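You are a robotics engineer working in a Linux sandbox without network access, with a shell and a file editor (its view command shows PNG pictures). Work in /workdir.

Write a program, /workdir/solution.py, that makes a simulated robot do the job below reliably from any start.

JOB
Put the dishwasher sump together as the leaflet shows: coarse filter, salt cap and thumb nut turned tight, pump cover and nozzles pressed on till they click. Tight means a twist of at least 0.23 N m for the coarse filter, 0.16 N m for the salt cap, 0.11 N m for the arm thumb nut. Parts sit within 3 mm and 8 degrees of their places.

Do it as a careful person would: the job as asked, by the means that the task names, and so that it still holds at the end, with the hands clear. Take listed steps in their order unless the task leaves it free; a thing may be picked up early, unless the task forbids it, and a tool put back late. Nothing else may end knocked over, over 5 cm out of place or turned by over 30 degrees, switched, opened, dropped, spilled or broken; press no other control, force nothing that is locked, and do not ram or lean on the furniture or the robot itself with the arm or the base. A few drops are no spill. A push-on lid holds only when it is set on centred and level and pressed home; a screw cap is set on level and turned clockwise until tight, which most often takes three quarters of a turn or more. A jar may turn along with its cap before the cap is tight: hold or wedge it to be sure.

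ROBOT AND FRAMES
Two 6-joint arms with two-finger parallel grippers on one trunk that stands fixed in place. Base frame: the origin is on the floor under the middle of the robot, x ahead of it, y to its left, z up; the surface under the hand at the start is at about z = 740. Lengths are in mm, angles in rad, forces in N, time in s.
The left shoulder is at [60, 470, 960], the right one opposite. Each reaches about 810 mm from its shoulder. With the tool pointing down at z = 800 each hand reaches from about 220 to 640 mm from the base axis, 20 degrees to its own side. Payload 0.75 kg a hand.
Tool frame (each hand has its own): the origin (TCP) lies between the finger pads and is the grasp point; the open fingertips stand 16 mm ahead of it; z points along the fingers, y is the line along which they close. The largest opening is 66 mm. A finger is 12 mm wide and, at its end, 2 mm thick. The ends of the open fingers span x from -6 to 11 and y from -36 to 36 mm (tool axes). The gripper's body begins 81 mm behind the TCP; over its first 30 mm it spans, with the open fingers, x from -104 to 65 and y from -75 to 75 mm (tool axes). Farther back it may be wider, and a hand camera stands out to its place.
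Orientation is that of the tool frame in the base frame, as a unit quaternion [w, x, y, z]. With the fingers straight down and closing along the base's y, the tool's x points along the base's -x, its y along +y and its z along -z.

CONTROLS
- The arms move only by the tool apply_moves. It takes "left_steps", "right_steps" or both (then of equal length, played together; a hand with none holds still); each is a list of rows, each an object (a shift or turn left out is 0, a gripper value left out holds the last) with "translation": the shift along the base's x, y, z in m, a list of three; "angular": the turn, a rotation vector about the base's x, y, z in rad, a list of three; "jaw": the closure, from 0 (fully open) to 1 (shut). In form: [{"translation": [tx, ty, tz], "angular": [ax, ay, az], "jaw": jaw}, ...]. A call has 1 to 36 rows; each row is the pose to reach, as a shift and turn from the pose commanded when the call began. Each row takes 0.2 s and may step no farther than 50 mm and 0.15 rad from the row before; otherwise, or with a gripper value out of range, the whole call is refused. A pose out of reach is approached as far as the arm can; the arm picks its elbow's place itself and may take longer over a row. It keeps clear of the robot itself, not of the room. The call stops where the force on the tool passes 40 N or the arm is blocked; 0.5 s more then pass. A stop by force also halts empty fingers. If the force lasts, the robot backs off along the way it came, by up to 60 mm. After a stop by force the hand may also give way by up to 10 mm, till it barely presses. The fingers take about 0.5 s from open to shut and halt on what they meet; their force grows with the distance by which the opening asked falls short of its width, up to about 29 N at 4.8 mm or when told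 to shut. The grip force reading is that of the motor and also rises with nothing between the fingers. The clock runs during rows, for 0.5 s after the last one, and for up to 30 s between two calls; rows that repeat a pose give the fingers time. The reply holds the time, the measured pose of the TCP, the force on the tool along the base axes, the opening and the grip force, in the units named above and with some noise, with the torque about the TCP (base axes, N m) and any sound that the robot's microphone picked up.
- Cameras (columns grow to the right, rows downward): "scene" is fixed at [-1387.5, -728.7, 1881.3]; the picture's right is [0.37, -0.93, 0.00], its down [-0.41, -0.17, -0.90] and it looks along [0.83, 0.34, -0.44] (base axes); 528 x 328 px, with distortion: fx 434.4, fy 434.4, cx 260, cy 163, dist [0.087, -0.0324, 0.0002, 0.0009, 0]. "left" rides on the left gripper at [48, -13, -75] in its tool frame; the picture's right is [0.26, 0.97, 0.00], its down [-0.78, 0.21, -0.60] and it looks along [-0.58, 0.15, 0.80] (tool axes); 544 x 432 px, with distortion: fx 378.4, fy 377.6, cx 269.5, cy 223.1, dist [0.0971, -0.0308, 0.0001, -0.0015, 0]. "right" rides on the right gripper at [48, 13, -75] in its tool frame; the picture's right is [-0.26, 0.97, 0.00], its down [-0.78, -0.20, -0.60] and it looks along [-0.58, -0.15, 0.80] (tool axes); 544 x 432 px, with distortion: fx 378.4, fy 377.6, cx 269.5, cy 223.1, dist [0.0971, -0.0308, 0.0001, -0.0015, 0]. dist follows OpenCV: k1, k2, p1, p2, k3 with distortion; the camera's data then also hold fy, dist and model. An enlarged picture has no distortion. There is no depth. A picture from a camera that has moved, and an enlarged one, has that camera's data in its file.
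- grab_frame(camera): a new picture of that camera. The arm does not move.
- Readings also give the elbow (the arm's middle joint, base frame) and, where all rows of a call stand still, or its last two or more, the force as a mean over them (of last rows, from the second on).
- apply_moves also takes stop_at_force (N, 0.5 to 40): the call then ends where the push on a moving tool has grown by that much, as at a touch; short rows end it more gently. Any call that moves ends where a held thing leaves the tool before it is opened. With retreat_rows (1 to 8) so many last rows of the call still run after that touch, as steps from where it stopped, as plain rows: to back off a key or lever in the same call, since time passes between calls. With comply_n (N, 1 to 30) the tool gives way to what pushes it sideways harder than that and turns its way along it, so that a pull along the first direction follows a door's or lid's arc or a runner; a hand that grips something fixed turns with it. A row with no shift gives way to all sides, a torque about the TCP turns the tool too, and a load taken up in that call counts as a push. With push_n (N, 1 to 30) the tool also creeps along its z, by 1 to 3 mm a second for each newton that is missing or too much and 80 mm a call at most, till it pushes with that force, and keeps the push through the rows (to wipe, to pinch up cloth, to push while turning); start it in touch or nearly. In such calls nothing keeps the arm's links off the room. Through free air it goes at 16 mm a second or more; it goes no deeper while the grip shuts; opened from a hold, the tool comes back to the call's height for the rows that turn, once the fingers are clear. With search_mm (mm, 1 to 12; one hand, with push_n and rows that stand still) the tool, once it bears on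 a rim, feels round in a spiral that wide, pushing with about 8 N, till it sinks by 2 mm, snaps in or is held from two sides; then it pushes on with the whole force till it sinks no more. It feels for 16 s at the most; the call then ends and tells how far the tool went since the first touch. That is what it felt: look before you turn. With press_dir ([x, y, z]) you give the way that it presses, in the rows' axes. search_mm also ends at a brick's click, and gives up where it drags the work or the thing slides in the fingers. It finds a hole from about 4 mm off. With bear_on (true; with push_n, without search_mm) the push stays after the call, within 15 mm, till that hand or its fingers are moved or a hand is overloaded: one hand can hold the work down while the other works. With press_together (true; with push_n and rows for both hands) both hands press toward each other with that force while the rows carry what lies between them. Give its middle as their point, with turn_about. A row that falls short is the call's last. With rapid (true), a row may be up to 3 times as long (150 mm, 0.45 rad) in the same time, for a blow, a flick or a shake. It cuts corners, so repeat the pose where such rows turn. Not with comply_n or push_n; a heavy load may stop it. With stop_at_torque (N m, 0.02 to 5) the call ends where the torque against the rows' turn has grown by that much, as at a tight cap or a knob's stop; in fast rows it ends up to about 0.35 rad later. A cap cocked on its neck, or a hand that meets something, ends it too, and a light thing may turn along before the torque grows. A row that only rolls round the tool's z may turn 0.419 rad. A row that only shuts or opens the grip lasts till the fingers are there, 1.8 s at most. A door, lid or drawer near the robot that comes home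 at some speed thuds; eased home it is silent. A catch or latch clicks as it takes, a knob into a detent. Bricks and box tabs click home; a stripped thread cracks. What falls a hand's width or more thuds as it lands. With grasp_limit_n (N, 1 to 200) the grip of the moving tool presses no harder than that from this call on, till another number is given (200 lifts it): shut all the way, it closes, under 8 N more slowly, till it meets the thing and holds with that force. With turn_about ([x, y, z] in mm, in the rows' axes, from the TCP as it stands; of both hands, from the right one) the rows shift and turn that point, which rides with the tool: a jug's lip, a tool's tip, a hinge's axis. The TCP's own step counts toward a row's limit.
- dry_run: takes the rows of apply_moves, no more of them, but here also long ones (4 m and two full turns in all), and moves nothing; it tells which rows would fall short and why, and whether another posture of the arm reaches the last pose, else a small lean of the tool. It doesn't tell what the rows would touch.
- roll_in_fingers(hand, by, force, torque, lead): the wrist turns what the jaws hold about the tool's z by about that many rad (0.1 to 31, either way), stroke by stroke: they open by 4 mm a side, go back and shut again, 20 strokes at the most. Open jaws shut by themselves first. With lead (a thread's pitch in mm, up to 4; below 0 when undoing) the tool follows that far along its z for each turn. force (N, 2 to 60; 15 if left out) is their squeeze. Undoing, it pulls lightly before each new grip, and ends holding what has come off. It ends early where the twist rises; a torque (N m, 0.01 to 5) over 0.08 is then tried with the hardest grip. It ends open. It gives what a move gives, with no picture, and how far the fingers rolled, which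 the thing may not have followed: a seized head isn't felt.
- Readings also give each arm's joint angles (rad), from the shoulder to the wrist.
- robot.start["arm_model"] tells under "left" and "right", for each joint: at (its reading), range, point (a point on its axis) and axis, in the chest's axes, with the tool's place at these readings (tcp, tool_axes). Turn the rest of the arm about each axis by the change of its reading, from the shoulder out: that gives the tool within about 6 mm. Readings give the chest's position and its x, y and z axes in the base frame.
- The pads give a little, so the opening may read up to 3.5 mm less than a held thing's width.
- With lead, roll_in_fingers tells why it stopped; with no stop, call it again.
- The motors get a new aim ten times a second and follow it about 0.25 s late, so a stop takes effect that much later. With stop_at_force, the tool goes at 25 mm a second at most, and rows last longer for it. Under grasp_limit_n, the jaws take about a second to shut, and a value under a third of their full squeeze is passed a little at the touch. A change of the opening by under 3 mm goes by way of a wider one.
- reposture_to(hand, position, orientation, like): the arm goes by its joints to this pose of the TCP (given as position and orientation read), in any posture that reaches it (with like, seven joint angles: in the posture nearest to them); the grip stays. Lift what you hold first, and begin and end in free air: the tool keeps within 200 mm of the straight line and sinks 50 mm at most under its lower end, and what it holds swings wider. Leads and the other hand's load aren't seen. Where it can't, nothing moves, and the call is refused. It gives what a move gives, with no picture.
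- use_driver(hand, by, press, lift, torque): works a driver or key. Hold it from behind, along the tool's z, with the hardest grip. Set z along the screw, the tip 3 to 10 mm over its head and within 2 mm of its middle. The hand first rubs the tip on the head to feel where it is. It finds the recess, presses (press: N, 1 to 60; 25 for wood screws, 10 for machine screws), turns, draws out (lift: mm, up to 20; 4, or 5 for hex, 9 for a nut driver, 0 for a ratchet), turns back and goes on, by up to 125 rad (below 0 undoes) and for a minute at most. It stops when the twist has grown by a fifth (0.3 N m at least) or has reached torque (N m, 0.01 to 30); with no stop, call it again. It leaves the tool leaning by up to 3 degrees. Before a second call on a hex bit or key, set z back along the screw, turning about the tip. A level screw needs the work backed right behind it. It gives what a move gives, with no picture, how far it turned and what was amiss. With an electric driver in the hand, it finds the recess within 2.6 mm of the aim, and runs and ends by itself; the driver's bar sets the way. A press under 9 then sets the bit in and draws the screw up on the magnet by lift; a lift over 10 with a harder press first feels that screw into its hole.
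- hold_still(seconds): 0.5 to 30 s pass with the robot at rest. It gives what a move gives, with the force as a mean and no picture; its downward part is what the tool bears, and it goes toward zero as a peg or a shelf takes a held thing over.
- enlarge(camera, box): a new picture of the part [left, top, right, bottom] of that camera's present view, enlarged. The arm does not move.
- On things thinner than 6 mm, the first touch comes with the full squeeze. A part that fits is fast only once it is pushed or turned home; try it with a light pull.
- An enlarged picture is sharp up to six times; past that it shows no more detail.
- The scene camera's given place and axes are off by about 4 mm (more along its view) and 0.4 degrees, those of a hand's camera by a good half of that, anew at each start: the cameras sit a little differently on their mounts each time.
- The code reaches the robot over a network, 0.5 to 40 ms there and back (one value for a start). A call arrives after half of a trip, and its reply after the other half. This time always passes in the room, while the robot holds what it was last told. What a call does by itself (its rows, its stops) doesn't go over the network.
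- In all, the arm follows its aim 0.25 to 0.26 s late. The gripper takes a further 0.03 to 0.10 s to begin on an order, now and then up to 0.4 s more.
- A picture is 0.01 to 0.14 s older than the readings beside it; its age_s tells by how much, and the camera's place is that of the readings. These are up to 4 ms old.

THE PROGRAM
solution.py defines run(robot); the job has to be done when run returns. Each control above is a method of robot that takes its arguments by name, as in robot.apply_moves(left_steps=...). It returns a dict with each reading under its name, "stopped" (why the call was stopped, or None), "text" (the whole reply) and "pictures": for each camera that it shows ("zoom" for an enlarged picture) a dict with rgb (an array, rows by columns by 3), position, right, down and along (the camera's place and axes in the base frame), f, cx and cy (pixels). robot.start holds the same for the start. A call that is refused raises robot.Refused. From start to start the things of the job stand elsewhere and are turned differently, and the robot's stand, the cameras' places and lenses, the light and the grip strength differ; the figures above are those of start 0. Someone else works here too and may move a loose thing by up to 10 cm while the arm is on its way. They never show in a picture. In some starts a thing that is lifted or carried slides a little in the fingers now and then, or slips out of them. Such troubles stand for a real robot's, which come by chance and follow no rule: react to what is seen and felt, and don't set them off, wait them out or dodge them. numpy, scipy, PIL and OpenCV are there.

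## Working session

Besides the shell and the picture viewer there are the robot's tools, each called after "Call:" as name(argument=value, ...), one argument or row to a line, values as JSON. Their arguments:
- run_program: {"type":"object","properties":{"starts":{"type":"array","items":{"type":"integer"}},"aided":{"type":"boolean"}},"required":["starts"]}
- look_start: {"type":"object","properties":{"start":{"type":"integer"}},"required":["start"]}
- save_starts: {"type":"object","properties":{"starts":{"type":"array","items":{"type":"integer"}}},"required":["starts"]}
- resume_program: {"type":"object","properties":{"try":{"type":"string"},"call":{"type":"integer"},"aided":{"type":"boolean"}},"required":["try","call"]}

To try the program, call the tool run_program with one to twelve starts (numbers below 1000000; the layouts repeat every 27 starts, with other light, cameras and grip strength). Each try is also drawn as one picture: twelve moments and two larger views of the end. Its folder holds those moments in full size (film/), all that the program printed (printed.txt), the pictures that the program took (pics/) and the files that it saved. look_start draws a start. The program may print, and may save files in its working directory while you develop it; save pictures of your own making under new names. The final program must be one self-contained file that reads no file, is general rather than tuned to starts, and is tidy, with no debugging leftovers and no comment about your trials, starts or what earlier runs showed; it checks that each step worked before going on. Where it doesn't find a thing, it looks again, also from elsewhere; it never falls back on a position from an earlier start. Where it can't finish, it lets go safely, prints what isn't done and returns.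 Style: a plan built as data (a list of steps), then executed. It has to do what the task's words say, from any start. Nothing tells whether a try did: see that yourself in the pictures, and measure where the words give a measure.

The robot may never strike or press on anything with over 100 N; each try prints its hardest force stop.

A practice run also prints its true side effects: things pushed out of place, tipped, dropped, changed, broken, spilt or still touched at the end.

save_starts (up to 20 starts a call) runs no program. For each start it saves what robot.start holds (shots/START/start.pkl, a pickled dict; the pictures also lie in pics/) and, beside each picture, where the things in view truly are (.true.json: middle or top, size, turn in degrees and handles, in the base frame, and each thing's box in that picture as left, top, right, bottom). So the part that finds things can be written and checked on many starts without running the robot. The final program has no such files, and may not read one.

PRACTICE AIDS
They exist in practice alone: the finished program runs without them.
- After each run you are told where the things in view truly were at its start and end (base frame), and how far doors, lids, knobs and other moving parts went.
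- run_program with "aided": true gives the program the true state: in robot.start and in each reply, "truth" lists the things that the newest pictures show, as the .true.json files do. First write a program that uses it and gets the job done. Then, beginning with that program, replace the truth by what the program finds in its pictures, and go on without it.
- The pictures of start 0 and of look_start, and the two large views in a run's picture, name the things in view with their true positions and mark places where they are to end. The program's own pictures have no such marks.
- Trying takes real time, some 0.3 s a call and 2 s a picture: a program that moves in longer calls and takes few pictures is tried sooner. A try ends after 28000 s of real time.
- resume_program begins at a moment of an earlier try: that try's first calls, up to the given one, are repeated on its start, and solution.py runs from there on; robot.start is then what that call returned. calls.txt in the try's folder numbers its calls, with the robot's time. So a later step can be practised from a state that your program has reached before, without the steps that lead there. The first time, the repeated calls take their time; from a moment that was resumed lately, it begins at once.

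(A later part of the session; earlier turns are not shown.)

```bash
cd /workdir; cat src/k_skills.py src/w_plan.py
```

```text
# ---------------------------------------------------------------- taking, setting, pressing, turning

FINGERTIPS = np.array([3.0, 0, 15])


class Skills:
    """What a hand can do with a part."""

    def __init__(self, cell):
        self.cell, self.eyes = cell, cell.eyes

    def close_on(self, thing, grip, leg, look=True):
        """Come down over a thing and shut the fingers on it."""
        hand = leg.hand
        hand.opening = grip.opening(leg.way)
        hover = min(45, max(14, thing.shape.skeleton[:, 2].max() - grip.tips + 7))
        self.cell.travel(hand, shifted(thing.pose() @ grip.tool(leg.way, leg.tilt), hover * UP), rest=1)
        if look and not self.eyes.sight(hand, self.eyes.zoom(hand, thing), thing, NUDGED, 0.3):
            raise Lost(thing)
        tool = thing.pose() @ grip.tool(leg.way, leg.tilt)
        hand.lower(tool, FINGERTIPS, 1.0, 5)
        miss = carry(tool, FINGERTIPS) - carry(hand.pose(), FINGERTIPS)
        if np.linalg.norm(miss[:2]) > 3.5 or miss[2] < -3.5:
            raise Trouble(f"the fingers did not get down round the {thing.name}")
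        hand.grip(0.0, 4)
        trace("shut", hand=hand, thing=thing, width=hand.width, expected=grip.width(leg.way), miss=miss)
        if abs(hand.width - grip.width(leg.way) + 0.8) > 3:
            raise Lost(thing)

    def take(self, thing, grip, leg):
        hand = leg.hand
        hand.opening = grip.opening(leg.way)
        if not self.cell.inspect(hand, thing, NUDGED, yaw_of(thing.pose()) + leg.way, leg.tilt):
            raise Lost(thing)
        self.close_on(thing, grip, leg)
        contact = pose((*grip.at, grip.tips + 2), yaw=leg.way)
        frame = inverse(hand.pose()) @ thing.pose()
        frame[1, 3] -= (frame @ contact)[1, 3]
        thing.put(hand, frame, [1.0, 0.15, 0.7, 0.012, 0.03, 0.02], contact)
        hand.hold(thing)
        self.cell.rise(hand, 25)
        self.check_hold(hand)
        trace("held", thing=thing, change=deg(twist_of(inverse(frame @ contact) @ thing.frame @ contact)))

    def check_hold(self, hand):
        """Feel and see that the part is still between the fingers, and how it sits there."""
        if hand.width < hand.clasp - 4:
            raise Lost(hand.held)
        self.eyes.sight(hand, self.eyes.zoom(hand, hand.held, 1.25), hand.held, SLID, 0.35)

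    def let_go(self, hand, parent):
        thing = hand.held
        hand.relax()
        thing.hand_to(parent)
        thing.loosen([0.7, 0.7, 1.5, 0.02, 0.02, 0.02])
        hand.held = None
        hand.grip(min(FULL_OPENING, hand.clasp + 10))
        self.cell.rise(hand, 25)

    def set_down(self, hand, spot):
        """Stand the held part on the table, without pressing: a light part would spring away."""
        thing = hand.held
        self.cell.travel(hand, shifted(spot @ inverse(thing.frame), 16 * UP), rest=1)
        self.check_hold(hand)
        goal = shifted(spot @ inverse(thing.frame), 6 * UP)
        hand.lower(goal, thing.frame[:3, 3], 3.0, 2)
        hand.enter(goal, thing.frame[:3, 3], TABLE, TABLE + 1.8)
        self.let_go(hand, self.eyes.table)
        x, y, _ = thing.frame[:3, 3]
        thing.put(self.eyes.table, pose((x, y, 0), yaw=yaw_of(thing.frame)), [2, 2, 0.05, 0.001, 0.001, 0.04])

    def put_away(self, hand):
        """Stand the held part on the roomiest spot that the hand reaches as it holds it."""
        room, cloud, options = self.cell.room(), self.cell.cloud(hand), []
        for spot, yaw in itertools.product(free_spots(room, hand.held.shape, [hand], math.pi), ALL_ROUND):
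            tool = spot @ pose(yaw=yaw) @ inverse(hand.held.frame)
            if hand.reaches(tool) and hand.reaches(shifted(tool, 30 * UP)):
                joints = hand.solve(tool)
                options.append((room.hand_clearance(hand, joints, cloud, 4) - abs(joints[5]), spot @ pose(yaw=yaw)))
        if not options:
            raise Trouble(f"there is no room to put the {hand.held.name} down")
        self.set_down(hand, max(options, key=lambda option: option[0])[1])

    def insert(self, hand, step, base, yaw):
        """Bring the held part over its seat and let it down, or press it on. Tell how far over the seat it ends."""
        thing, seat, entry = hand.held, pose(step.seat, yaw=yaw), step.entry

        def tool(height, aside=(0, 0, 0)):
            return shifted(base.pose() @ seat, height * UP + aside) @ inverse(thing.frame)

        for attempt, stray in enumerate([0, 0] + [1.3] * 5 + [2.5] * 7):
            for _ in range(2):
                self.cell.travel(hand, tool(entry + 19))
                self.eyes.sight_mount(hand, hand.look(), base)
                self.check_hold(hand)
                if np.linalg.norm(turn_of(inverse(hand.pose()) @ tool(0))) < 0.03:
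                    break
            goal = tool(entry + 5, stray * heading(2.4 * attempt))
            floor, foot = (base.pose() @ seat)[2, 3], thing.frame[:3, 3]
            hand.lower(goal, foot, 0.8, 4)
            entered = hand.enter(goal, foot, floor + entry, floor + max(entry - 3.5, 1.5))
            if entered and entry:
                hand.sink(foot, floor - 1.0, 7)
            trace("entered", thing=thing, entered=entered, entry=entry, clicked=hand.clicked,
                  off=deg(twist_of(inverse(base.pose() @ seat) @ thing.pose())))
            over = thing.pose()[2, 3] - floor
            if not entered and step.click: hand.look(); trace("truth", thing=thing)
            if entered and (self.press(hand) if step.click else over < step.leeway or attempt > 2):
                return over
            self.cell.rise(hand, 12)
        raise Trouble(f"the {thing.name} does not go on")

    @staticmethod
    def press(hand):
        """Push the held part down, harder and harder, till it clicks."""
        for _ in range(7):
            if hand.clicked or hand.steer([hand.joints], 3.0):
                break
            trace("press", clicked=hand.clicked, force=hand.force, z=hand.held.pose()[2, 3])
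        return hand.clicked

    @staticmethod
    def stroke(hand, axis, length, twist, felt):
        """Turn the held part clockwise about an upright axis, adding to the twists felt. Tell whether it got tight."""
        start, ways = inverse(axis) @ hand.pose(), SINKING
        for angle in np.linspace(0, length, max(4, int(length / 0.2)) + 1)[1:]:
            joints = hand.solve(axis @ pose((0, 0, -0.4 * angle), yaw=-angle) @ start)
            if not np.isfinite(joints).all():
                break
            aims, ways = hand.lead([joints], 2.0, 0.006, ways)
            if hand.play(aims[1:]):
                break
            along = hand.pose()[:3, 2]
            felt.append(hand.torque @ along / along[2])
            trace("turn", angle=math.degrees(angle), felt=felt[-1])
            rise = np.subtract(felt[-3:], np.median([0] * 5 + felt[:-3]))
            if angle > 0.35 and len(rise) == 3 and rise.mean() > twist + 0.09 and rise.min() > 0.7 * twist:
                return True
        return False

    def tighten(self, thing, base, middle, grip, twist):
        """Turn a part, stroke by stroke, till it is felt to be tight in two strokes running. Tell the last hand."""
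        router = Router(self.cell.hands, self.cell.room(thing), grip)
        felt, tight = {hand: [] for hand in self.cell.hands}, 0
        for _ in range(32):
            hand = thing.parent
            if hand is base:
                leg = router.best_stroke(thing.pose())
                if leg is None:
                    break
                hand, length = leg.hand, -leg.yaw
                self.close_on(thing, grip, leg, look=False)
                hand.hold(thing)
            else:
                length = router.stroke_length(hand, pose(thing.pose()[:3, 3]), hand.pose())
            axis = pose((*carry(base.pose(), (*middle, 0))[:2], thing.pose()[2, 3]))
            trace("stroke", hand=hand, thing=thing, height=axis[2, 3] - TABLE)
            tight = tight + 1 if self.stroke(hand, axis, max(length, 0.3), twist, felt[hand]) else 0
            self.let_go(hand, base)
            thing.put(base, pose((*middle, thing.frame[2, 3]), yaw=yaw_of(thing.frame)), [0.2, 0.2, 1.5, 0.003, 0.003, 0.1])
            whole = hand.look()
            self.eyes.sight(hand, whole, base, NUDGED)
            self.eyes.sight(hand, whole, thing)
            trace("truth", thing=thing)
            if tight == 2:
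                return hand
        raise Trouble(f"the {thing.name} does not get tight")

    def swing(self, thing, grip, leg, angle):
        """Turn a thing on its seat by an angle."""
        hand, base, seat = leg.hand, thing.parent, thing.frame
        self.close_on(thing, grip, leg, look=False)
        axis = pose(thing.pose()[:3, 3])
        hand.hold(thing)
        start = inverse(axis) @ hand.pose()
        path = [hand.solve(axis @ pose(yaw=yaw) @ start) for yaw in np.linspace(0, angle, int(abs(angle) / 0.06) + 3)[1:]]
        hand.follow(list(itertools.takewhile(lambda joints: np.isfinite(joints).all(), path)) or [hand.joints])
        self.let_go(hand, base)
        thing.put(base, pose(seat[:3, 3], yaw=yaw_of(thing.frame)), SPUN)

    def drag(self, thing, grip, leg, shift):
        """Slide a thing over the table."""
        hand = leg.hand
        self.close_on(thing, grip, leg, look=False)
        hand.hold(thing)
        goal = shifted(hand.pose(), shift)
        stopped = hand.glide(goal, 4)
        for _ in range(4):
            miss = (goal[:3, 3] - hand.pose()[:3, 3]) * (1, 1, 0)
            trace("drag", miss=miss, F=hand.force, lag=np.degrees(hand.aim - hand.joints))
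            if stopped or miss @ unit(shift) < 3:
                break
            stopped = hand.steer(hand.line(shifted(hand.pose(), 0.8 * miss), 4))
        self.let_go(hand, self.eyes.table)
        x, y, _ = thing.frame[:3, 3]
        thing.put(self.eyes.table, pose((x, y, 0), yaw=yaw_of(thing.frame)), [4, 4, 0.05, 0.001, 0.001, 0.1], pose((*grip.at, 0)))
        if not self.cell.inspect(hand, thing, NUDGED, yaw_of(thing.pose()) + leg.way, leg.tilt):
            raise Lost(thing)

# ---------------------------------------------------------------- the plan

@dataclass(frozen=True)
class Step:
    part: str
    grip: Grip
    base: str           # what it goes on
    seat: tuple         # where its foot comes to rest in the base
    entry: float        # how far over the seat its foot is when it first meets the base
    leeway: float = 2   # how far over the seat it may come to a halt
    click: bool = False
    twist: float = 0.0  # N m, for a part that is turned tight


TAB_WAYS = (0, math.pi, *(side * math.pi / 2 + swing for side in (-1, 1) for swing in (-0.35, -0.2, 0, 0.2, 0.35)))
HUB_WAYS = tuple(side + swing for side in (-math.pi, 0) for swing in (-0.45, -0.22, 0, 0.22, 0.45))
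HUB = Grip((36,), 3, 6, (0, 0), HUB_WAYS, math.pi)
SUMP_GRIPS = (Grip((43,), DECK + 2.5, at=PUMP_WELL), Grip((52,), DECK + 2.5, at=FILTER_NECK), Grip((47.6,), DECK + 3, at=SALT_NECK))

PLAN = [
    Step("seal", Grip((61,), -1), "sump", (*FILTER_NECK, DECK), 10.5, leeway=3.5),
    Step("impeller", Grip((12.6,), 14, 19), "sump", (*PUMP_WELL, DECK), 15.4),
    Step("flat screen", Grip((32, 8), 6, 10, (10, 42), TAB_WAYS, 2 * math.pi), "sump", (-68, 0, 50.2), 6.6),
    Step("pump cover", Grip((50.8,), 12, 21), "sump", (*PUMP_WELL, DECK), 10, click=True),
    Step("fine filter", Grip((45.6,), 50), "sump", (*FILTER_NECK, 10), 46.5),
    Step("salt cap", Grip((56.4,), 5, 10), "sump", (*SALT_NECK, 56.3), 5.4, twist=0.16),
    Step("bearing ring", Grip((27.6,), 2, 3), "sump", (*SPINDLE, 84), 32.3),
    Step("coarse filter", Grip((51.2,), 44), "sump", (*FILTER_NECK, 26.2), 41.8, twist=0.23),
    Step("spray arm", HUB, "sump", (*SPINDLE, 93), 23.3),
    Step("thumb nut", Grip((29.6,), 6, 8), "sump", (*SPINDLE, 116.4), 0, twist=0.11),
    Step("blue nozzle", Grip((16,), 3, 6), "spray arm", (INNER_PEG, 0, BLADE), 7, click=True),
    Step("blue nozzle", Grip((16,), 3, 6), "spray arm", (-INNER_PEG, 0, BLADE), 7, click=True),
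    Step("orange nozzle", Grip((16,), 4, 10), "spray arm", (OUTER_PEG, 0, BLADE), 7, click=True),
    Step("orange nozzle", Grip((16,), 4, 10), "spray arm", (-OUTER_PEG, 0, BLADE), 7, click=True),
]


class Job:
    """Carries the plan out."""

    def __init__(self, cell, finder):
        self.cell, self.eyes, self.finder, self.skills = cell, cell.eyes, finder, Skills(cell)
        self.fitted, self.threaded = {}, {}

    def loose(self, name):
        return [thing for thing in self.eyes.named(name) if thing not in self.fitted.values()]

    def seats(self, sump):
        """The pose of each step's part when all are on a sump at this pose."""
        bases, seats = {"sump": sump}, {}
        for step in PLAN:
            seats[step] = bases[step.part] = bases[step.base] @ pose(step.seat)
        return seats

    def prospect(self, sump, frame):
        """How well all seats, and all parts near it, could be reached with the sump at this pose."""
        hands, others, merits = self.cell.hands, self.cell.solids(sump), []
        room = Room(self.cell.fixed, [*others, (sump.shape, frame)])
        for step, seat in self.seats(frame).items():
            router = Router(hands, room, step.grip)
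            merits.append(router.best(router.seat_ratings(seat, step.entry)))
        for name, grip in {step.part: step.grip for step in PLAN}.items():
            for thing in self.loose(name):
                if self.behind(thing, sump):
                    room = Room(self.cell.fixed, [*self.cell.solids(sump, thing), (sump.shape, frame)])
                    router = Router(hands, room, replace(grip, tips=max(grip.tips, grip.highest)))
                    merits.append(router.best(router.ratings(thing.pose())))
        return np.clip(np.add(merits, 16), -100, 0).sum()

    @staticmethod
    def behind(thing, sump):
        x, y, _ = thing.pose()[:3, 3] - sump.pose()[:3, 3]
        return x > 0 and abs(y) < 200

    def draw_near(self):
        """Pull the sump a little nearer where it, or a part behind it, is hard to reach."""
        sump, = self.eyes.named("sump")
        start, room = sump.pose(), self.cell.room(sump)
        rim = sump.shape.skeleton[abs(sump.shape.skeleton[:, 2] - DECK) < 0.1] * (1, 1, 0) + 3 * UP
        best, now = None, self.prospect(sump, start)
        for angle in np.radians([180, 150, 210, 120, 240, 90, 270]) if now < -12 else ():
            free = list(itertools.takewhile(lambda shift: room.clearance(carry(shifted(start, shift), rim)) > 4,
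                                            np.outer(np.arange(7, 38, 5), heading(angle))))
            gain = self.prospect(sump, shifted(start, free[-1])) - now if len(free) > 2 else 0
            if gain > (best[0] if best else 8):
                best = gain, free[-1]
        trace("prospect", now=now, best=best)
        if best is None:
            return
        options = []
        for grip in SUMP_GRIPS:
            router = Router(self.cell.hands, self.cell.room(), grip)
            leg = router.leg(router.ratings(start), router.ratings(shifted(start, best[1])))
            lever = abs(np.cross(start[:3, :2] @ grip.at, unit(best[1]))[2])
            options.append((leg.merit - 0.15 * lever, grip, leg))
        _, grip, leg = max(options, key=lambda option: option[0])
        self.skills.drag(sump, grip, leg, best[1])

    def fetch(self):
        """Bring to the front the parts that would be hard to take once the sump is built up."""
        sump, = self.eyes.named("sump")
        built = []
        for step, seat in self.seats(sump.pose()).items():
            for thing in self.loose(step.part):
                later = Router(self.cell.hands, Room(self.cell.fixed, self.cell.solids(thing) + built), step.grip)
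                if self.behind(thing, sump) and later.best(later.ratings(thing.pose())) < -16:
                    grip = replace(step.grip, tips=max(step.grip.tips, step.grip.highest))
                    router = Router(self.cell.hands, self.cell.room(thing), grip)
                    leg = router.first_leg(thing, later.seat_ratings(seat, step.entry), direct=False)
                    trace("fetch", thing=thing, leg=leg)
                    if leg.merit > Router.HOPELESS:
                        self.attempt(self.move, thing, grip, leg, tries=1)
            built.append((SHAPES[step.part], seat))

    def move(self, thing, grip, leg):
        self.skills.take(thing, grip, leg)
        self.skills.set_down(leg.hand, leg.spot @ pose(yaw=leg.yaw))

    def bring(self, step, base):
        """Take the step's part, by way of the table if need be. Tell the part and how it is to be turned on its seat."""
        for _ in range(3):
            if not self.loose(step.part):
                self.finder.seek(step.part)
            options = []
            for thing in self.loose(step.part):
                router = Router(self.cell.hands, self.cell.room(thing), step.grip)
                options.append((router.first_leg(thing, router.seat_ratings(base.pose() @ pose(step.seat), step.entry)), thing))
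            leg, thing = max(options, key=lambda option: option[0].merit)
            trace("route", thing=thing, leg=leg)
            if leg.merit < 2 * Router.HOPELESS:
                break
            if leg.spot is None:
                self.skills.take(thing, step.grip, leg)
                return thing, leg.yaw
            self.move(thing, step.grip, leg)
        raise Trouble(f"no hand can bring the {step.part} to its place")

    def fit(self, step):
        """Set the step's part on its seat, make it fast and see that it sits right."""
        base, = self.eyes.named(step.base)
        thing, felt = self.threaded.get(step), True
        if step.base == "spray arm":
            self.square(math.radians(15))
        if thing not in self.eyes.things:
            thing, yaw = self.bring(step, base)
            hand = thing.parent
            felt = self.skills.insert(hand, step, base, yaw) < 2 or step.click or step.twist > 0
        if step.twist:
            self.threaded[step] = thing
            hand = self.skills.tighten(thing, base, step.seat[:2], step.grip, step.twist)
        else:
            self.skills.let_go(hand, base)
        self.confirm(hand, thing, base, step, felt)
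        self.fitted[step] = thing

    def confirm(self, hand, thing, base, step, felt):
        """See that a part sits on its seat. Where it was felt to get there, only a clear sight speaks against that."""
        self.cell.view(hand, thing, yaw_of(hand.pose()) + math.pi, math.acos(min(1.0, -hand.pose()[2, 2])))
        self.eyes.sight_mount(hand, hand.look(), base)
        picture = self.eyes.zoom(hand, thing)
        free = self.eyes.measure(hand, picture, thing, SLID)
        found = inverse(base.pose()) @ hand.camera.pose() @ free.frame
        seat = pose((*step.seat[:2], thing.frame[2, 3] if step.twist else step.seat[2]), yaw=yaw_of(found))
        thing.put(base, seat, EXACT)
        home = self.eyes.measure(hand, picture, thing, SLID / 4)
        off = twist_of(inverse(seat) @ found)
        trace("seated", thing=thing, free=free.share, off=deg(off), home=home.share, felt=bool(felt))
        trace("truth", thing=thing)
        if max(free.share, home.share) < 0.35:
            raise Lost(thing)
        if (np.linalg.norm(off.reshape(2, 3), axis=1) > (2.8, 0.1)).any() and (not felt or free.share > max(0.8, home.share + 0.2)):
            thing.put(base, found, SLID)
            raise Trouble(f"the {step.part} does not sit right")

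    def square(self, tolerance):
        """See how the spray arm has spun, and turn it by its hub till it is in line with the sump."""
        arm, = self.eyes.named("spray arm")
        for _ in range(5):
            hand = min(self.cell.hands, key=lambda hand: math.dist(hand.pose()[:3, 3], arm.pose()[:3, 3]))
            self.cell.view(hand, arm, math.atan2(*(arm.pose()[:3, 3] - hand.arm.shoulder)[1::-1]))
            picture = hand.look()
            if not (self.eyes.sight(hand, picture, arm.parent, NUDGED) and self.eyes.sight_spun(hand, picture, arm)):
                raise Lost(arm.parent)
            angle = -wrap(yaw_of(arm.frame), math.pi)
            trace("square", angle=math.degrees(angle)); trace("truth", thing=arm)
            if abs(angle) < tolerance:
                return
            router = Router(self.cell.hands, self.cell.room(arm, *self.eyes.named("thumb nut")), replace(HUB, period=2 * math.pi))
            here = router.ratings(arm.pose())
            legs = {part: router.leg(here, router.ratings(arm.pose() @ pose(yaw=part))) for part in (angle, angle / 2)}
            part = max(legs, key=lambda part: legs[part].merit + 20 * part / angle)
            trace("swing", thing=arm, leg=legs[part])
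            self.skills.swing(arm, HUB, legs[part], part)
        raise Trouble("the spray arm does not stay in line with the sump")

    def attempt(self, action, *arguments, tries=3):
        for _ in range(tries):
            try:
                action(*arguments)
                return True
            except Trouble as trouble:
                trace("TROUBLE", what=str(trouble))
                self.recover(trouble)
        return False

    def recover(self, trouble):
        for hand in self.cell.hands:
            if hand.held and hand.width > hand.clasp - 4:
                self.cell.rise(hand, 30)
                self.skills.put_away(hand)
            elif hand.held:
                self.skills.let_go(hand, self.eyes.table)
            elif hand.width < 60:
                hand.grip(min(FULL_OPENING, hand.width + 14))
                self.cell.rise(hand, 30)
        if isinstance(trouble, Lost) and trouble.thing.name != "sump":
            self.eyes.things.remove(trouble.thing)
            self.finder.seek(trouble.thing.name, trouble.thing.pose()[:3, 3])
```

```bash
cd /workdir; cat src/l_find.py dev/dbg.py dev/z0.py dev/views.py dev/fl.py; cat /tmp/h3.py
```

```text
# ---------------------------------------------------------------- finding things in pictures from above

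class View:
    """A picture of a hand, kept with the joints at which it was taken."""

    def __init__(self, hand, picture):
        self.hand, self.picture, self.joints, self.width = hand, picture, hand.joints, hand.width
        self.matrix = np.r_[np.c_[np.diag(picture.focal), picture.centre], [UP]]
        self.straight = cv2.undistort(picture.rgb, self.matrix, picture.lens)
        clear = np.isinf(self.depths(Eyes.fingers(hand))) & self.straight.any(2)
        self.clear = cv2.erode(clear.astype(np.float32), np.ones((11, 11)), borderValue=0)

    def depths(self, things, step=4):
        """The depth of these things (shape, pose in the camera) at each pixel of the undistorted picture."""
        width, height = self.picture.size
        pixels = np.mgrid[:height:step, :width:step][::-1].reshape(2, -1).T + (step - 1) / 2
        depth = cast_all(things, np.c_[(pixels - self.picture.centre) / self.picture.focal, np.ones(len(pixels))])[0]
        return cv2.resize(depth.reshape(-(-height // step), -1), (int(width), int(height)), interpolation=cv2.INTER_NEAREST)

    def camera(self):
        return self.hand.arm.tool(self.joints + self.hand.errors) @ self.hand.camera.frame

    @contextmanager
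    def recalled(self):
        """The hand, as it stood for this picture."""
        hand, now = self.hand, (self.hand.joints, self.hand.width)
        hand.joints, hand.width = self.joints, self.width
        yield hand
        hand.joints, hand.width = now

    def homography(self, height):
        """From the (column, row) of the map of the table, at a height over it, to the picture."""
        cells = np.array([[0, Room.CELL, Room.CORNER[0]], [Room.CELL, 0, Room.CORNER[1]], [0, 0, TABLE + height], [0, 0, 1]])
        return self.matrix @ inverse(self.camera())[:3] @ cells

    def plan(self, image, height):
        """An image as large as the picture, laid onto the level plane at a height over the table."""
        return cv2.warpPerspective(image, self.homography(height), Room.SIZE[::-1], flags=cv2.INTER_LINEAR | cv2.WARP_INVERSE_MAP)


def colour_gap(seen, expected):
    """How far a colour is from the expected one, in spreads; brightness counts less than hue."""
    seen, expected = np.log(seen + 16), np.log(expected + 16)
    hue = expected - expected.mean()
    return math.hypot((seen - expected).mean() / 0.3, np.linalg.norm(seen - seen.mean() - hue) / (0.09 + 0.25 * np.linalg.norm(hue)))


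class Chart:
    """The edges and colours that some views agree on, at each height over the table."""

    def __init__(self, views, blur, gains=None):
        self.views, self.blur, self.gains, self.levels = views, blur, gains, {}

    def level(self, height):
        """For each cell: how clearly an edge runs through it (cosine and sine of twice its normal), and the colour."""
        if height not in self.levels:
            edges, colours = np.zeros((*Room.SIZE, 2), np.float32), np.zeros((*Room.SIZE, 3), np.float32)
            count = np.full((*Room.SIZE, 1), 0.01, np.float32)
            for view in self.views:
                flat, seen = view.plan(view.straight, height), view.plan(view.clear, height)
                dx, dy = (cv2.Sobel(flat, -1, *way, scale=1 / 8) for way in ((0, 1), (1, 0)))
                xx, yy, xy = (cv2.GaussianBlur(np.einsum("ijk,ijk->ij", *pair) * seen, (0, 0), self.blur)
                              for pair in ((dx, dx), (dy, dy), (dx, dy)))
                edges += np.dstack([xx - yy, 2 * xy]) * (seen / (xx + yy + 60 / self.blur))[..., None]
                colours += flat * seen[..., None] * (self.gains[view.hand] if self.gains else 1)
                count += seen[..., None]
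            self.levels[height] = edges / (count + 0.5), colours / count
        return self.levels[height]

    def matches(self, shape, height, yaws, count):
        """The likeliest poses of a shape whose foot is at a height over the table, each after its score."""
        points, ways, paint = shape.crests
        levels = np.round((points[:, 2] + height) / 3).astype(int) * 3
        reach = int(np.linalg.norm(points[:, :2], axis=1).max() / Room.CELL) + 2
        scores = np.zeros((len(yaws), *Room.SIZE), np.float32)
        for score, yaw in zip(scores, yaws):
            cells = np.round(carry(pose(yaw=yaw), points)[:, :2] / Room.CELL).astype(int) + reach
            angles = 2 * (np.arctan2(ways[:, 1], ways[:, 0]) + yaw)
            for level in np.unique(levels):
                kernel, here = np.zeros((2 * reach + 1, 2 * reach + 1, 2), np.float32), levels == level
                np.add.at(kernel, tuple(cells[here].T), np.c_[np.cos(angles), np.sin(angles)][here] / len(points))
                field = cv2.copyMakeBorder(self.level(level)[0], *[reach] * 4, cv2.BORDER_CONSTANT)
                score += cv2.matchTemplate(field, kernel, cv2.TM_CCORR)
        best, found = scores.max(0), []
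        for i, j in np.argwhere((best == cv2.dilate(best, np.ones((7, 7)))) & (best > 0.08)):
            frame = pose((*(Room.CORNER + Room.CELL * np.array([i, j])), TABLE + height), yaw=yaws[scores[:, i, j].argmax()])
            inner = np.array(Room.cells(carry(frame, points + 1.8 * ways)))
            seen = np.vstack([self.level(level)[1][tuple(inner[:, levels == level])] for level in np.unique(levels)])
            gap = colour_gap(np.median(seen, 0), np.median(paint, 0)) if self.gains else 0
            found.append((best[i, j] * math.exp(-gap * gap / 5), frame, gap, np.median(seen, 0)))
        return sorted(found, key=lambda match: -match[0])[:count]


class Finder:
    """Looks over the table, and finds the sump, the parts and what else stands there."""

    def __init__(self, cell):
        self.cell, self.eyes, self.gains = cell, cell.eyes, {}

    def anchor(self, view):
        """Search one view for the sump, and take it in. Tell whether it was there."""
        shape, seen = SHAPES["sump"], inverse(view.camera())
        for _, frame, *_ in Chart([view], 2).matches(shape, 0, np.radians(np.arange(0, 360, 6)), 2):
            doubt = covariance([3, 3, 9, 0.05, 0.05, 0.05], pose(shape.middle))
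            with view.recalled() as hand:
                fit = fit_shape(view.picture, shape, seen @ frame, doubt, self.eyes.fingers(hand))
                trace("anchor", share=fit.share, count=fit.count)
                if fit.share > 0.62 and fit.count > 150:
                    if not self.eyes.named("sump"):
                        self.eyes.add("sump", frame, [50, 50, 0.05, 0.001, 0.001, 0.2])
                    self.eyes.accept(hand, view.picture, self.eyes.named("sump")[0], fit, np.zeros(6))
                    return True
        return False

    def calibrate(self, views):
        """The sump, seen from many sides, tells how far each arm's joints are off."""
        views = list(views)
        for hand in self.cell.hands:
            first = next((view for view in views if view.hand is hand and self.anchor(view)), None)
            if first is None:
                raise Trouble(f"the {hand.side} hand doesn't see the sump")
            views.remove(first)
        sump, = self.eyes.named("sump")
        for least in (300, 200, 120, 60):
            for view in list(views):
                with view.recalled() as hand:
                    fit = self.eyes.measure(hand, view.picture, sump)
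                    if fit.count > least and fit.share > 0.62:
                        self.eyes.accept(hand, view.picture, sump, fit, np.zeros(6))
                        views.remove(view)
        trace("calibrated", left=len(views))

    def balance(self, views):
        """The grey of the sump tells how each camera renders colours."""
        sump, = self.eyes.named("sump")
        deck = Room.cells(carry(sump.pose(), sump.shape.relief[abs(sump.shape.relief[:, 2] - DECK) < 0.1]))
        for hand in self.cell.hands:
            colours = Chart([view for view in views if view.hand is hand], 1).level(DECK)[1][deck]
            self.gains[hand] = np.float32(GREY / np.median(colours[colours.min(1) > 0], 0))

import pickle, time as _time
_T0 = _time.time(); _PICS = []
def _draw(pic, things, scale=1.5):
    im = cv2.resize(np.clip(pic.rgb, 0, 255).astype(np.uint8)[:, :, ::-1], None, fx=scale, fy=scale, interpolation=cv2.INTER_CUBIC)
    for k, (sh, fr) in enumerate(things):
        o = Outline(pic, sh, fr, [t for j, t in enumerate(things) if j != k], spacing=4)
        if len(o.points):
            for u in (o.pixels() + .5) * scale - .5: cv2.circle(im, tuple(np.round(u * 8).astype(int)), 5, (0, 0, 255) if k else (255, 0, 255), -1, cv2.LINE_AA, 3)
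    return im
_LOG = []
def say(*a):
    line = ' '.join(np.array2string(x, precision=2, suppress_small=True, max_line_width=300) if isinstance(x, np.ndarray) else f'{x:.2f}' if isinstance(x, float) else str(x) for x in a)
    _LOG.append(f'[{len(_REC.log) - 1}] ' + line)
def deg(t): return np.asarray(t) * [1, 1, 1, 57.3, 57.3, 57.3]
def trace(tag, **k):
    if tag == 'sight':
        fit, hand, thing = k['fit'], k['hand'], k['thing']
        say('sight', hand.side, thing.name, k['seen'], fit.share, fit.count, 'f', int(k['picture'].focal[0]), 'sur', int(k['surprise']), deg(twist_of(thing.frame)))
        _REC.log[-1][2].setdefault('fits', []).append((thing.name, fit.frame, inverse(hand.camera.frame), hand.width))
    elif tag == 'truth':
        for t in _REC.log[-1][2].get('truth', []):
            if TRUE_NAMES.get(t['name'], t['name']) in (k['thing'].name, 'sump', 'spray arm'): say('truth', t['name'], t['centre'], t['foot_top_z'], t['yaw'], t['tilt'])
    elif 'leg' in k: l = k['leg']; say(tag, k['thing'].name, l.hand.side, 'merit', l.merit, 'tilt,way,yaw', np.degrees([l.tilt, l.way, l.yaw]), None if l.spot is None else l.spot[:2, 3])
    elif tag == 'fingers': say('fingers', k['hand'].side, k['fit'].share)
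    elif tag == 'travel': say('travel', k['hand'].side, k['level'], 'miss', k['hand'].pose()[:3, 3] - k['tool'][:3, 3])
    else: say(tag, *[y for n, x in k.items() for y in (n, x.side if isinstance(x, Hand) else x.name if isinstance(x, Thing) else x)])
class Recorder:
    def __init__(s, robot):
        global _REC
        s._r, s.start, s.Refused, s.log = robot, robot.start, robot.Refused, [('start', {}, robot.start)]; _REC = s
    def __getattr__(s, name):
        if name.startswith('__'): raise AttributeError(name)
        def call(**kw):
            out = getattr(s._r, name)(**kw); s.log.append((name, kw, dict(out)))
            if 'left_width' in out:
                for line in out['text'].split('\n'):
                    if not line.startswith(('time', 'left_', 'right_', 'left joints', 'right joints', 'chest', 'head pan', 'stops so', 'stopped in', 'heard: snap')): say('TEXT', line)
            if out.get('stopped'): say('STOPPED', out['stopped'])
            return out
        return call
    def save(s):
        for n, k, o in s.log:
            for p in o.get('pictures', {}).values():
                if n != 'start': p['jpg'] = cv2.imencode('.png', np.asarray(p.pop('rgb')))[1]
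        pickle.dump(s.log, open('log.pkl', 'wb')); open('trace.txt', 'w').write('\n'.join(_LOG) + '\n')
TRUE_NAMES = {'dishwasher sump': 'sump', 'sump seal': 'seal', 'pump impeller': 'impeller', 'arm thumb nut': 'thumb nut'}
def from_truth(cell, truth):
    for t in truth:
        name = TRUE_NAMES.get(t['name'], t['name']); c = np.array([*t['centre'][:2], t['foot_top_z'][0] - 740])
        if name in SHAPES:
            if not any(x.name == name and ('nozzle' not in name or math.dist(x.frame[:3, 3], c) < 20) for x in cell.eyes.things):
                cell.eyes.things.append(Thing(cell.world, name, cell.eyes.table, pose(c, yaw=math.radians(t['yaw'])), [4, 4, 0.05, 0.001, 0.001, 0.03]))
        else:
            g = np.mgrid[-.5:.5:60j, -.5:.5:60j, :1].reshape(3, -1).T * t['size']; p = carry(pose(c, yaw=math.radians(t['yaw'])), g)
            np.maximum.at(cell.fixed, Room.cells(p), np.float32(t['foot_top_z'][1]))

class _P(pickle.Pickler):
    def persistent_id(s, o):
        if isinstance(o, Recorder): return 'robot'
        if isinstance(o, type) and o.__module__ == Cell.__module__: return o.__name__
class _U(pickle.Unpickler):
    def persistent_load(s, k): return _REC if k == 'robot' else globals()[k]
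def keep(obj, tag=''):
    n = len(_REC.log) - 1; say('KEEP', tag)
    with open(f'state_{n}.pkl', 'wb') as f: _P(f, 2).dump(obj)
def resume(run, n):
    import glob
    return _U(open(glob.glob(f'/workdir/runs/{run}*/state_{n}.pkl')[0], 'rb')).load()

def aim_camera(hand, target, azimuth, pitch, distance, roll=0.0):
    for k in range(12):
        axes = turn(UP * azimuth) @ turn((0, -pitch - .05 * k, 0)) @ DOWN @ turn(UP * roll)
        cam = pose(axes=axes) @ hand.camera.frame
        tool = pose(np.array(target) - distance * cam[:3, :3] @ unit(np.array([0, -0.25, 1.0])) - cam[:3, 3], axes)
        if hand.reaches(tool): break
    return tool

class AidedFinder:
    def __init__(s, c): s.c = c
    def survey(s):
        c = s.c; from_truth(c, c.robot.start['truth']); sump, = c.eyes.named('sump'); truths = []
        fixed = c.fixed.copy(); c.fixed[:] = TABLE + 125
        for hand in c.hands: c.eyes.sight_fingers(hand, hand.whole)
        for hand in c.hands[::-1]:
            side = (1, np.sign(hand.arm.shoulder[1]), 1)
            for eye, t in VIEWS:
                c.travel(hand, c.overlook(hand, np.multiply(eye, side), np.multiply((*t, TABLE), side)), 2); p = hand.look()
                truths += c.robot.log[-1][2]['truth']; c.robot.log[-1][2]['survey'] = (hand.side, hand.joints, hand.width)
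                if c.eyes.measure(hand, p, sump).count > 150: c.eyes.sight(hand, p, sump, enough=0.62)
        c.fixed = fixed; from_truth(c, truths)
        for hand in c.hands: say(hand.side, np.degrees(hand.errors))
    def seek(s, name, near=None):
        c = s.c; n = len(c.eyes.named(name))
        for p in ([near] if near is not None else []) + [(400, 150, 740), (400, -150, 740), (650, 100, 740), (650, -100, 740)]:
            hand = c.hands[int(p[1] < 0)]; p = np.array([*p[:2], 740.])
            c.travel(hand, c.vantage(hand, p, 300, math.atan2(*(p - hand.arm.shoulder)[1::-1]))); hand.look()
            from_truth(c, [t for t in c.robot.log[-1][2]['truth'] if t['name'].endswith(name) and t['foot_top_z'][0] < 752 and t['tilt'] < 10])
            say('seek', name, [(t['centre'], t['tilt']) for t in c.robot.log[-1][2]['truth'] if t['name'].endswith(name)])
            if len(c.eyes.named(name)) > n: return
        raise Trouble('not found ' + name)

def run(robot):
    r = Recorder(robot)
    try:
        c = Cell(r); finder = AidedFinder(c); finder.survey(); job = Job(c, finder)
        job.draw_near(); job.fetch()
        for k, step in enumerate(PLAN):
            keep((job, k), step.part)
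            ok = job.attempt(job.fit, step, tries=3); say('RESULT', step.part, ok)
            if not ok: print('failed', step.part); break
        for hand in c.hands: c.park(hand)
    except Exception:
        import traceback; say(traceback.format_exc()); print(traceback.format_exc()[-300:])
    r.save()
VIEWS = [((330, 170, 1130), (500, 20)), ((290, 40, 1100), (340, 30)), ((370, 110, 1110), (280, 130)), ((260, 300, 1110), (340, 250)),
         ((390, 330, 1120), (270, 300)), ((330, 500, 1110), (330, 340)), ((440, 490, 1110), (480, 300)),
         ((560, 400, 1110), (620, 280)), ((420, 240, 1140), (520, 380)), ((560, 130, 1110), (640, 40)), ((480, 300, 1060), (560, 20))]
exec(open('/workdir/dev/off.py').read().split('LAY=')[0])
SV=sorted(int(os.path.basename(f)[:-4]) for f in glob.glob('/workdir/dev/sv/*.pkl'))
class Fake2:
    def __init__(s,st): s.start=st
    def reposture_to(s,**k): return s.start
def survey(n):
    st,V,tr=pickle.load(open(f'/workdir/dev/sv/{n}.pkl','rb'));c=Cell(Fake2(st));views=[]
    for h in c.hands:c.eyes.sight_fingers(h,h.whole)
    for o in V:
        side,j,w=o['survey'];h=c.hands[side=='right'];d=o['pictures'][side];d['rgb']=cv2.imdecode(d['jpg'],1);h.joints,h.width=j,w;views.append(View(h,Picture(d)))
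    T={}
    for t in tr:
        name=TRUE_NAMES.get(t['name'],t['name'])
        if len(T.setdefault(name,[]))<(2 if 'nozzle' in name else 1 if name in SHAPES else 9):T[name].append(pose((*t['centre'][:2],t['foot_top_z'][0]),yaw=math.radians(t['yaw'])))
    return c,views,T
exec(open('/workdir/dev/fl.py').read())
ims=[]
for n in map(int,sys.argv[1:]):
    c,views,T,G,W=pickle.load(open(f'/tmp/g{n}.pkl','rb'));t0=time.time();del G,W
    for v in views:
        seen=inverse(v.camera());known=np.isfinite(v.depths([(t.shape,seen@t.pose()) for t in c.eyes.things]))
        v.clear=v.clear*(1-cv2.dilate(known.astype(np.float32),np.ones((9,9))))
    ch=Chart(views,0.8);Z=np.arange(0,135,3);Rs=np.arange(8,33,2);best=[];arg=[]
    for z in Z:
        e=ch.level(z)[0];cnt=sum(v.plan(v.clear,z) for v in views);e=e*((cnt+.5)/(cnt+1.2))[...,None]
        S=[]
        for r in Rs:
            a=np.linspace(0,2*np.pi,120,endpoint=False);k=np.zeros((35,35,2),np.float32);np.add.at(k,(np.round(r*np.cos(a)/2).astype(int)+17,np.round(r*np.sin(a)/2).astype(int)+17),np.c_[np.cos(2*a),np.sin(2*a)]/120)
            S.append(cv2.matchTemplate(cv2.copyMakeBorder(e.astype(np.float32),17,17,17,17,cv2.BORDER_CONSTANT),k,cv2.TM_CCORR))
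        S=np.array(S);best.append(S.max(0));arg.append(S.argmax(0))
        if z==12:im=np.clip(ch.level(z)[1],0,255).astype(np.uint8)[:,:,::-1]
        del ch.levels[z]
    B=np.array(best);from scipy.ndimage import maximum_filter
    pk=np.argwhere((B==maximum_filter(B,(7,9,9)))&(B>.42));im=cv2.resize(np.ascontiguousarray(im[::-1,::-1]),None,fx=1.4,fy=1.4)
    for k,i,j in pk:
        p=(int((639-j)*1.4),int((419-i)*1.4));col=(0,0,255) if B[k,i,j]>.52 else (255,0,0)
        cv2.circle(im,p,int(Rs[arg[k][i,j]]*.7),col,1);cv2.putText(im,f'{Z[k]}',(p[0]+8,p[1]+20-int(Z[k]*.3)),0,.4,col,1)
    out=[]
    for name in T:
        if name not in SHAPES:
            for F in T[name]:
                m=[(Z[k],Rs[arg[k][i,j]],int(100*B[k,i,j])) for k,i,j in pk if math.dist(Room.CORNER+2*np.array([i,j]),F[:2,3])<(35 if 'body' in name else 16)]
                out.append(name[:7]+':'+('%d,%d,%d'%max(m) if m else '-'))
    print(n,round(time.time()-t0),*out);ims.append(im[60:540])
tile(ims,2)
```

```bash
cd /workdir; cat dev/ed.py dev/off.py dev/sv_get.py dev/t.sh dev/vv.py; ls dev/sv; ls runs | tail -12; df -h /workdir | tail -1; free -m | head -2
```

```text
def sub(path, old, new):
    s=open(path).read(); assert s.count(old)==1,(path,old[:60],s.count(old)); open(path,'w').write(s.replace(old,new))
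def between(path, a, b, new):
    s=open(path).read(); i=s.index(a); j=s.index(b,i) if b else len(s); open(path,'w').write(s[:i]+new+s[j:])
# offline route check over layouts
exec(open('/workdir/dev/lib.py').read())
_t=trace;exec(open('/workdir/dev/dbg.py').read().split('class _P')[0]);trace=_t
def truth(s):
    th={}
    for c in ['scene','left','right']:
        for t in json.load(open(f'/workdir/shots/{s}/pics/000_{c}.true.json'))['things']:th[(t['name'],tuple(t['centre']))]=t
    return list(th.values())
class Fake:
    def __init__(s,n): s.start=pickle.load(open(f'/workdir/shots/{n}/start.pkl','rb'))
    def reposture_to(s,**k): return s.start
def make(n):
    c=Cell(Fake(n));from_truth(c,truth(n));return c
LAY=pickle.load(open('/workdir/dev/layouts.pkl','rb'));truth=lambda s:LAY[s%27]
def best_pick(c,t,grip):
    r=Router(c,t,grip);R=r.ratings(t.pose(),25,0);h=max(R,key=lambda h:R[h].max());i,j=np.unravel_index(R[h].argmax(),R[h].shape)
    if not np.isfinite(R[h].max()):return -999,h.side[0],0,-99
    tool=t.pose()@grip.tool(grip.ways[j],TILTS[i])
    return R[h].max(),h.side[0],round(np.degrees(TILTS[i])),r.room.hand_clearance(h,h.solve(tool),r.clouds[h],2.0)
exec(open('/workdir/dev/lib.py').read())
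for run in sorted(sum([glob.glob(f'/workdir/runs/{a}_*') for a in sys.argv[1:]],[])):
    L=pickle.load(open(run+'/log.pkl','rb'));V=[o for n,k,o in L if 'survey' in o]
    tr={}
    for n,k,o in L[:60]:
        for t in o.get('truth',[]):
            if not any(u['name']==t['name'] and math.dist(u['centre'],t['centre'])<12 for u in tr.values()): tr[len(tr)]=t
    n=run.split('start')[-1];pickle.dump((L[0][2],V,list(tr.values())),open(f'/workdir/dev/sv/{n}.pkl','wb'));print(n,len(V),len(tr),end='; ')
#!/bin/bash
# t.sh run pattern [width]
grep -E "$2" /workdir/runs/$1/trace.txt | grep -v "head pan" | sed -E 's/ +/ /g; s/\[ /[/g; s/ \]/]/g' | cut -c1-${3:-170}
# vv.py run:idx,idx run:idx ... [-n] [-sX] [-cN]
exec(open('/workdir/dev/lib.py').read())
a=sys.argv[1:];sc=float(([x[2:] for x in a if x.startswith('-s')]+[1])[0]);cols=int(([x[2:] for x in a if x.startswith('-c')]+[3])[0]);ims=[]
for spec in a:
    if spec[0]=='-':continue
    run,idx=spec.split(':');L=load('/workdir/runs/'+run)
    for i in map(int,idx.split(',')):
        o=L[i][2];d=list(o['pictures'].values())[0];p=Picture(d);im=cv2.resize(np.ascontiguousarray(np.asarray(d['rgb'])[:,:,::-1]),None,fx=sc,fy=sc,interpolation=cv2.INTER_CUBIC if sc>=1 else cv2.INTER_AREA)
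        if '-n' not in a:
            for name,F,own,w in o.get('fits',[]): im=draw(p,[(SHAPES[name],F)],[(finger_shape(w),own),(knuckle_shape(w),own)],scale=sc,img=im)
        cv2.putText(im,f'{run[-2:]}:{i}',(4,16),0,.55,(0,255,255),2);ims.append(im)
tile(ims,min(cols,len(ims)))
1.pkl
10.pkl
12.pkl
20.pkl
22.pkl
3.pkl
31.pkl
39.pkl
4.pkl
7.pkl
9.pkl
026_start22
026_start3
026_start4
026_start9
027_start12
028_start12
029_start12
030_start10
030_start20
030_start31
030_start39
030_start7
/dev/vda        252G  9.6G   72G  12% /
               total        used        free      shared  buff/cache   available
Mem:            3984         290        3763          13         109        3693
```

```bash
cd /workdir; cat dev/lib.py | head -70; grep -h "TEXT" runs/0[23]*/trace.txt | sed 's/^\[[0-9]*\] //; s/[-0-9.]\+/N/g' | sort | uniq -c | sort -rn | head -20
```

```text
import sys,pickle,json,glob,os,time
for f in sorted(glob.glob('/workdir/src/[a-w]_*.py')):
    exec(compile(open(f).read(),f,'exec'))
np.set_printoptions(suppress=True,linewidth=200,precision=2)
def draw(pic,things,others=(),scale=2,img=None,crop=None):
    im=cv2.resize(np.clip(pic.rgb,0,255).astype(np.uint8)[:,:,::-1],None,fx=scale,fy=scale,interpolation=cv2.INTER_CUBIC) if img is None else img
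    for k,(sh,fr) in enumerate(things):
        o=Outline(pic,sh,fr,list(others)+[t for j,t in enumerate(things) if j!=k],spacing=6/scale)
        if not len(o.points):continue
        for u,kn in zip((o.pixels()+.5)*scale-.5,o.known):
            cv2.circle(im,tuple(np.round(u*8).astype(int)),5,[(0,0,255),(255,0,255),(0,200,0),(255,128,0)][k%4] if kn else (0,200,255),-1,cv2.LINE_AA,3)
    return im
def tile(ims,cols,out='/workdir/m.png',sc=1):
    ims=[cv2.resize(i,None,fx=sc,fy=sc,interpolation=cv2.INTER_AREA) if sc!=1 else i for i in ims]
    H=max(i.shape[0] for i in ims);W=max(i.shape[1] for i in ims)
    M=np.zeros((H*-(-len(ims)//cols),W*cols,3),np.uint8)
    for k,i in enumerate(ims):M[k//cols*H:k//cols*H+i.shape[0],k%cols*W:k%cols*W+i.shape[1]]=i
    cv2.imwrite(out,M)
def bundle(make,par,free,pics,frames,others=None,reaches=(10,8,6,4,3,3),spread=(30,30,30,.2,.2,.2),psig=3.0,verbose=True):
    """joint fit of shape parameters and one pose per picture"""
    par=dict(par);frames=list(frames);n=len(free)
    for reach in reaches:
        sh=make(**par);shs=[make(**{**par,k:par[k]+1e-3}) for k in free];data=[]
        for j,(p,F) in enumerate(zip(pics,frames)):
            o=Outline(p,sh,F,others[j] if others else ());eye=inverse(F)[:3,3];base=o.pixels();J=[]
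            full=len(sh.edges(eye,o.step)[0])
            for s2 in shs:
                P=s2.edges(eye,o.step)[0]
                if len(P)!=full: J.append(np.zeros(len(base)));continue
                d=((p.project(carry(F,P[o.index]))-base)*o.normals).sum(1)/1e-3
                d[np.abs(d)>200]=0;J.append(d)
            data.append((np.array(J).T.reshape(len(base),n),o.slopes(),*o.crossings(reach)))
        x=np.zeros(n+6*len(pics))
        for slack in np.geomspace(reach*.7,max(.8,reach/5),6):
            H=np.diag(np.r_[np.full(n,1/psig**2),np.tile(1/np.square(spread),len(pics))]);g=np.zeros(len(x));res=[]
            for j,(A,B,st,of) in enumerate(data):
                idx=np.r_[np.arange(n),n+6*j+np.arange(6)];J=np.c_[A,B]
                f,m=match(st,of,J@x[idx],slack)
                H[np.ix_(idx,idx)]+=J.T@(J*m[:,None]);g[idx]+=J.T@(m*f)
                res.append(np.mean((np.abs(f-J@x[idx])<1.2)&(m>.12)))
            x=np.linalg.solve(H,g)
        for i,k in enumerate(free):par[k]+=x[i]
        frames=[F@nudge(x[n+6*j:n+6*j+6]) for j,F in enumerate(frames)]
    sd=np.sqrt(np.diag(np.linalg.inv(H)))
    if verbose:
        print('share',np.round(res,2));print(', '.join(f'{k}={par[k]:.2f}({sd[i]:.2f})' for i,k in enumerate(free)))
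    return par,frames

def match(strength, offsets, expected, slack):
    """For each edge the likeliest crossing near the expected offset: its offset and its weight."""
    merit = np.tanh(strength / 10) * np.exp(-0.5 * ((offsets - expected[:, None]) / slack) ** 2)
    rows, best = np.arange(len(merit)), merit.argmax(1)
    return offsets[rows, best], merit[rows, best]



def trace(*a,**k):pass
def load(run):
    run=sorted(glob.glob(f'/workdir/runs/{run}*'))[0] if not os.path.isdir(run) else run
    L=pickle.load(open(run+'/log.pkl','rb'))
    for n,k,o in L:
        for p in o.get('pictures',{}).values():
            if 'jpg' in p:p['rgb']=cv2.imdecode(p['jpg'],1)
    return L
    847 TEXT head pan, tilt: [N, N]
      2 TEXT right hand out of reach, approached as far as the arm can: row N (row N: the arm would meet the other arm; short by N mm and N rad)
      2 TEXT left hand out of reach, approached as far as the arm can: row N (row N: the arm would meet the robot's body; short by N mm and N rad)
      1 TEXT right hand out of reach, approached as far as the arm can: row N (row N: the arm is stretched; short by N mm and N rad)
      1 TEXT heard: thud
```

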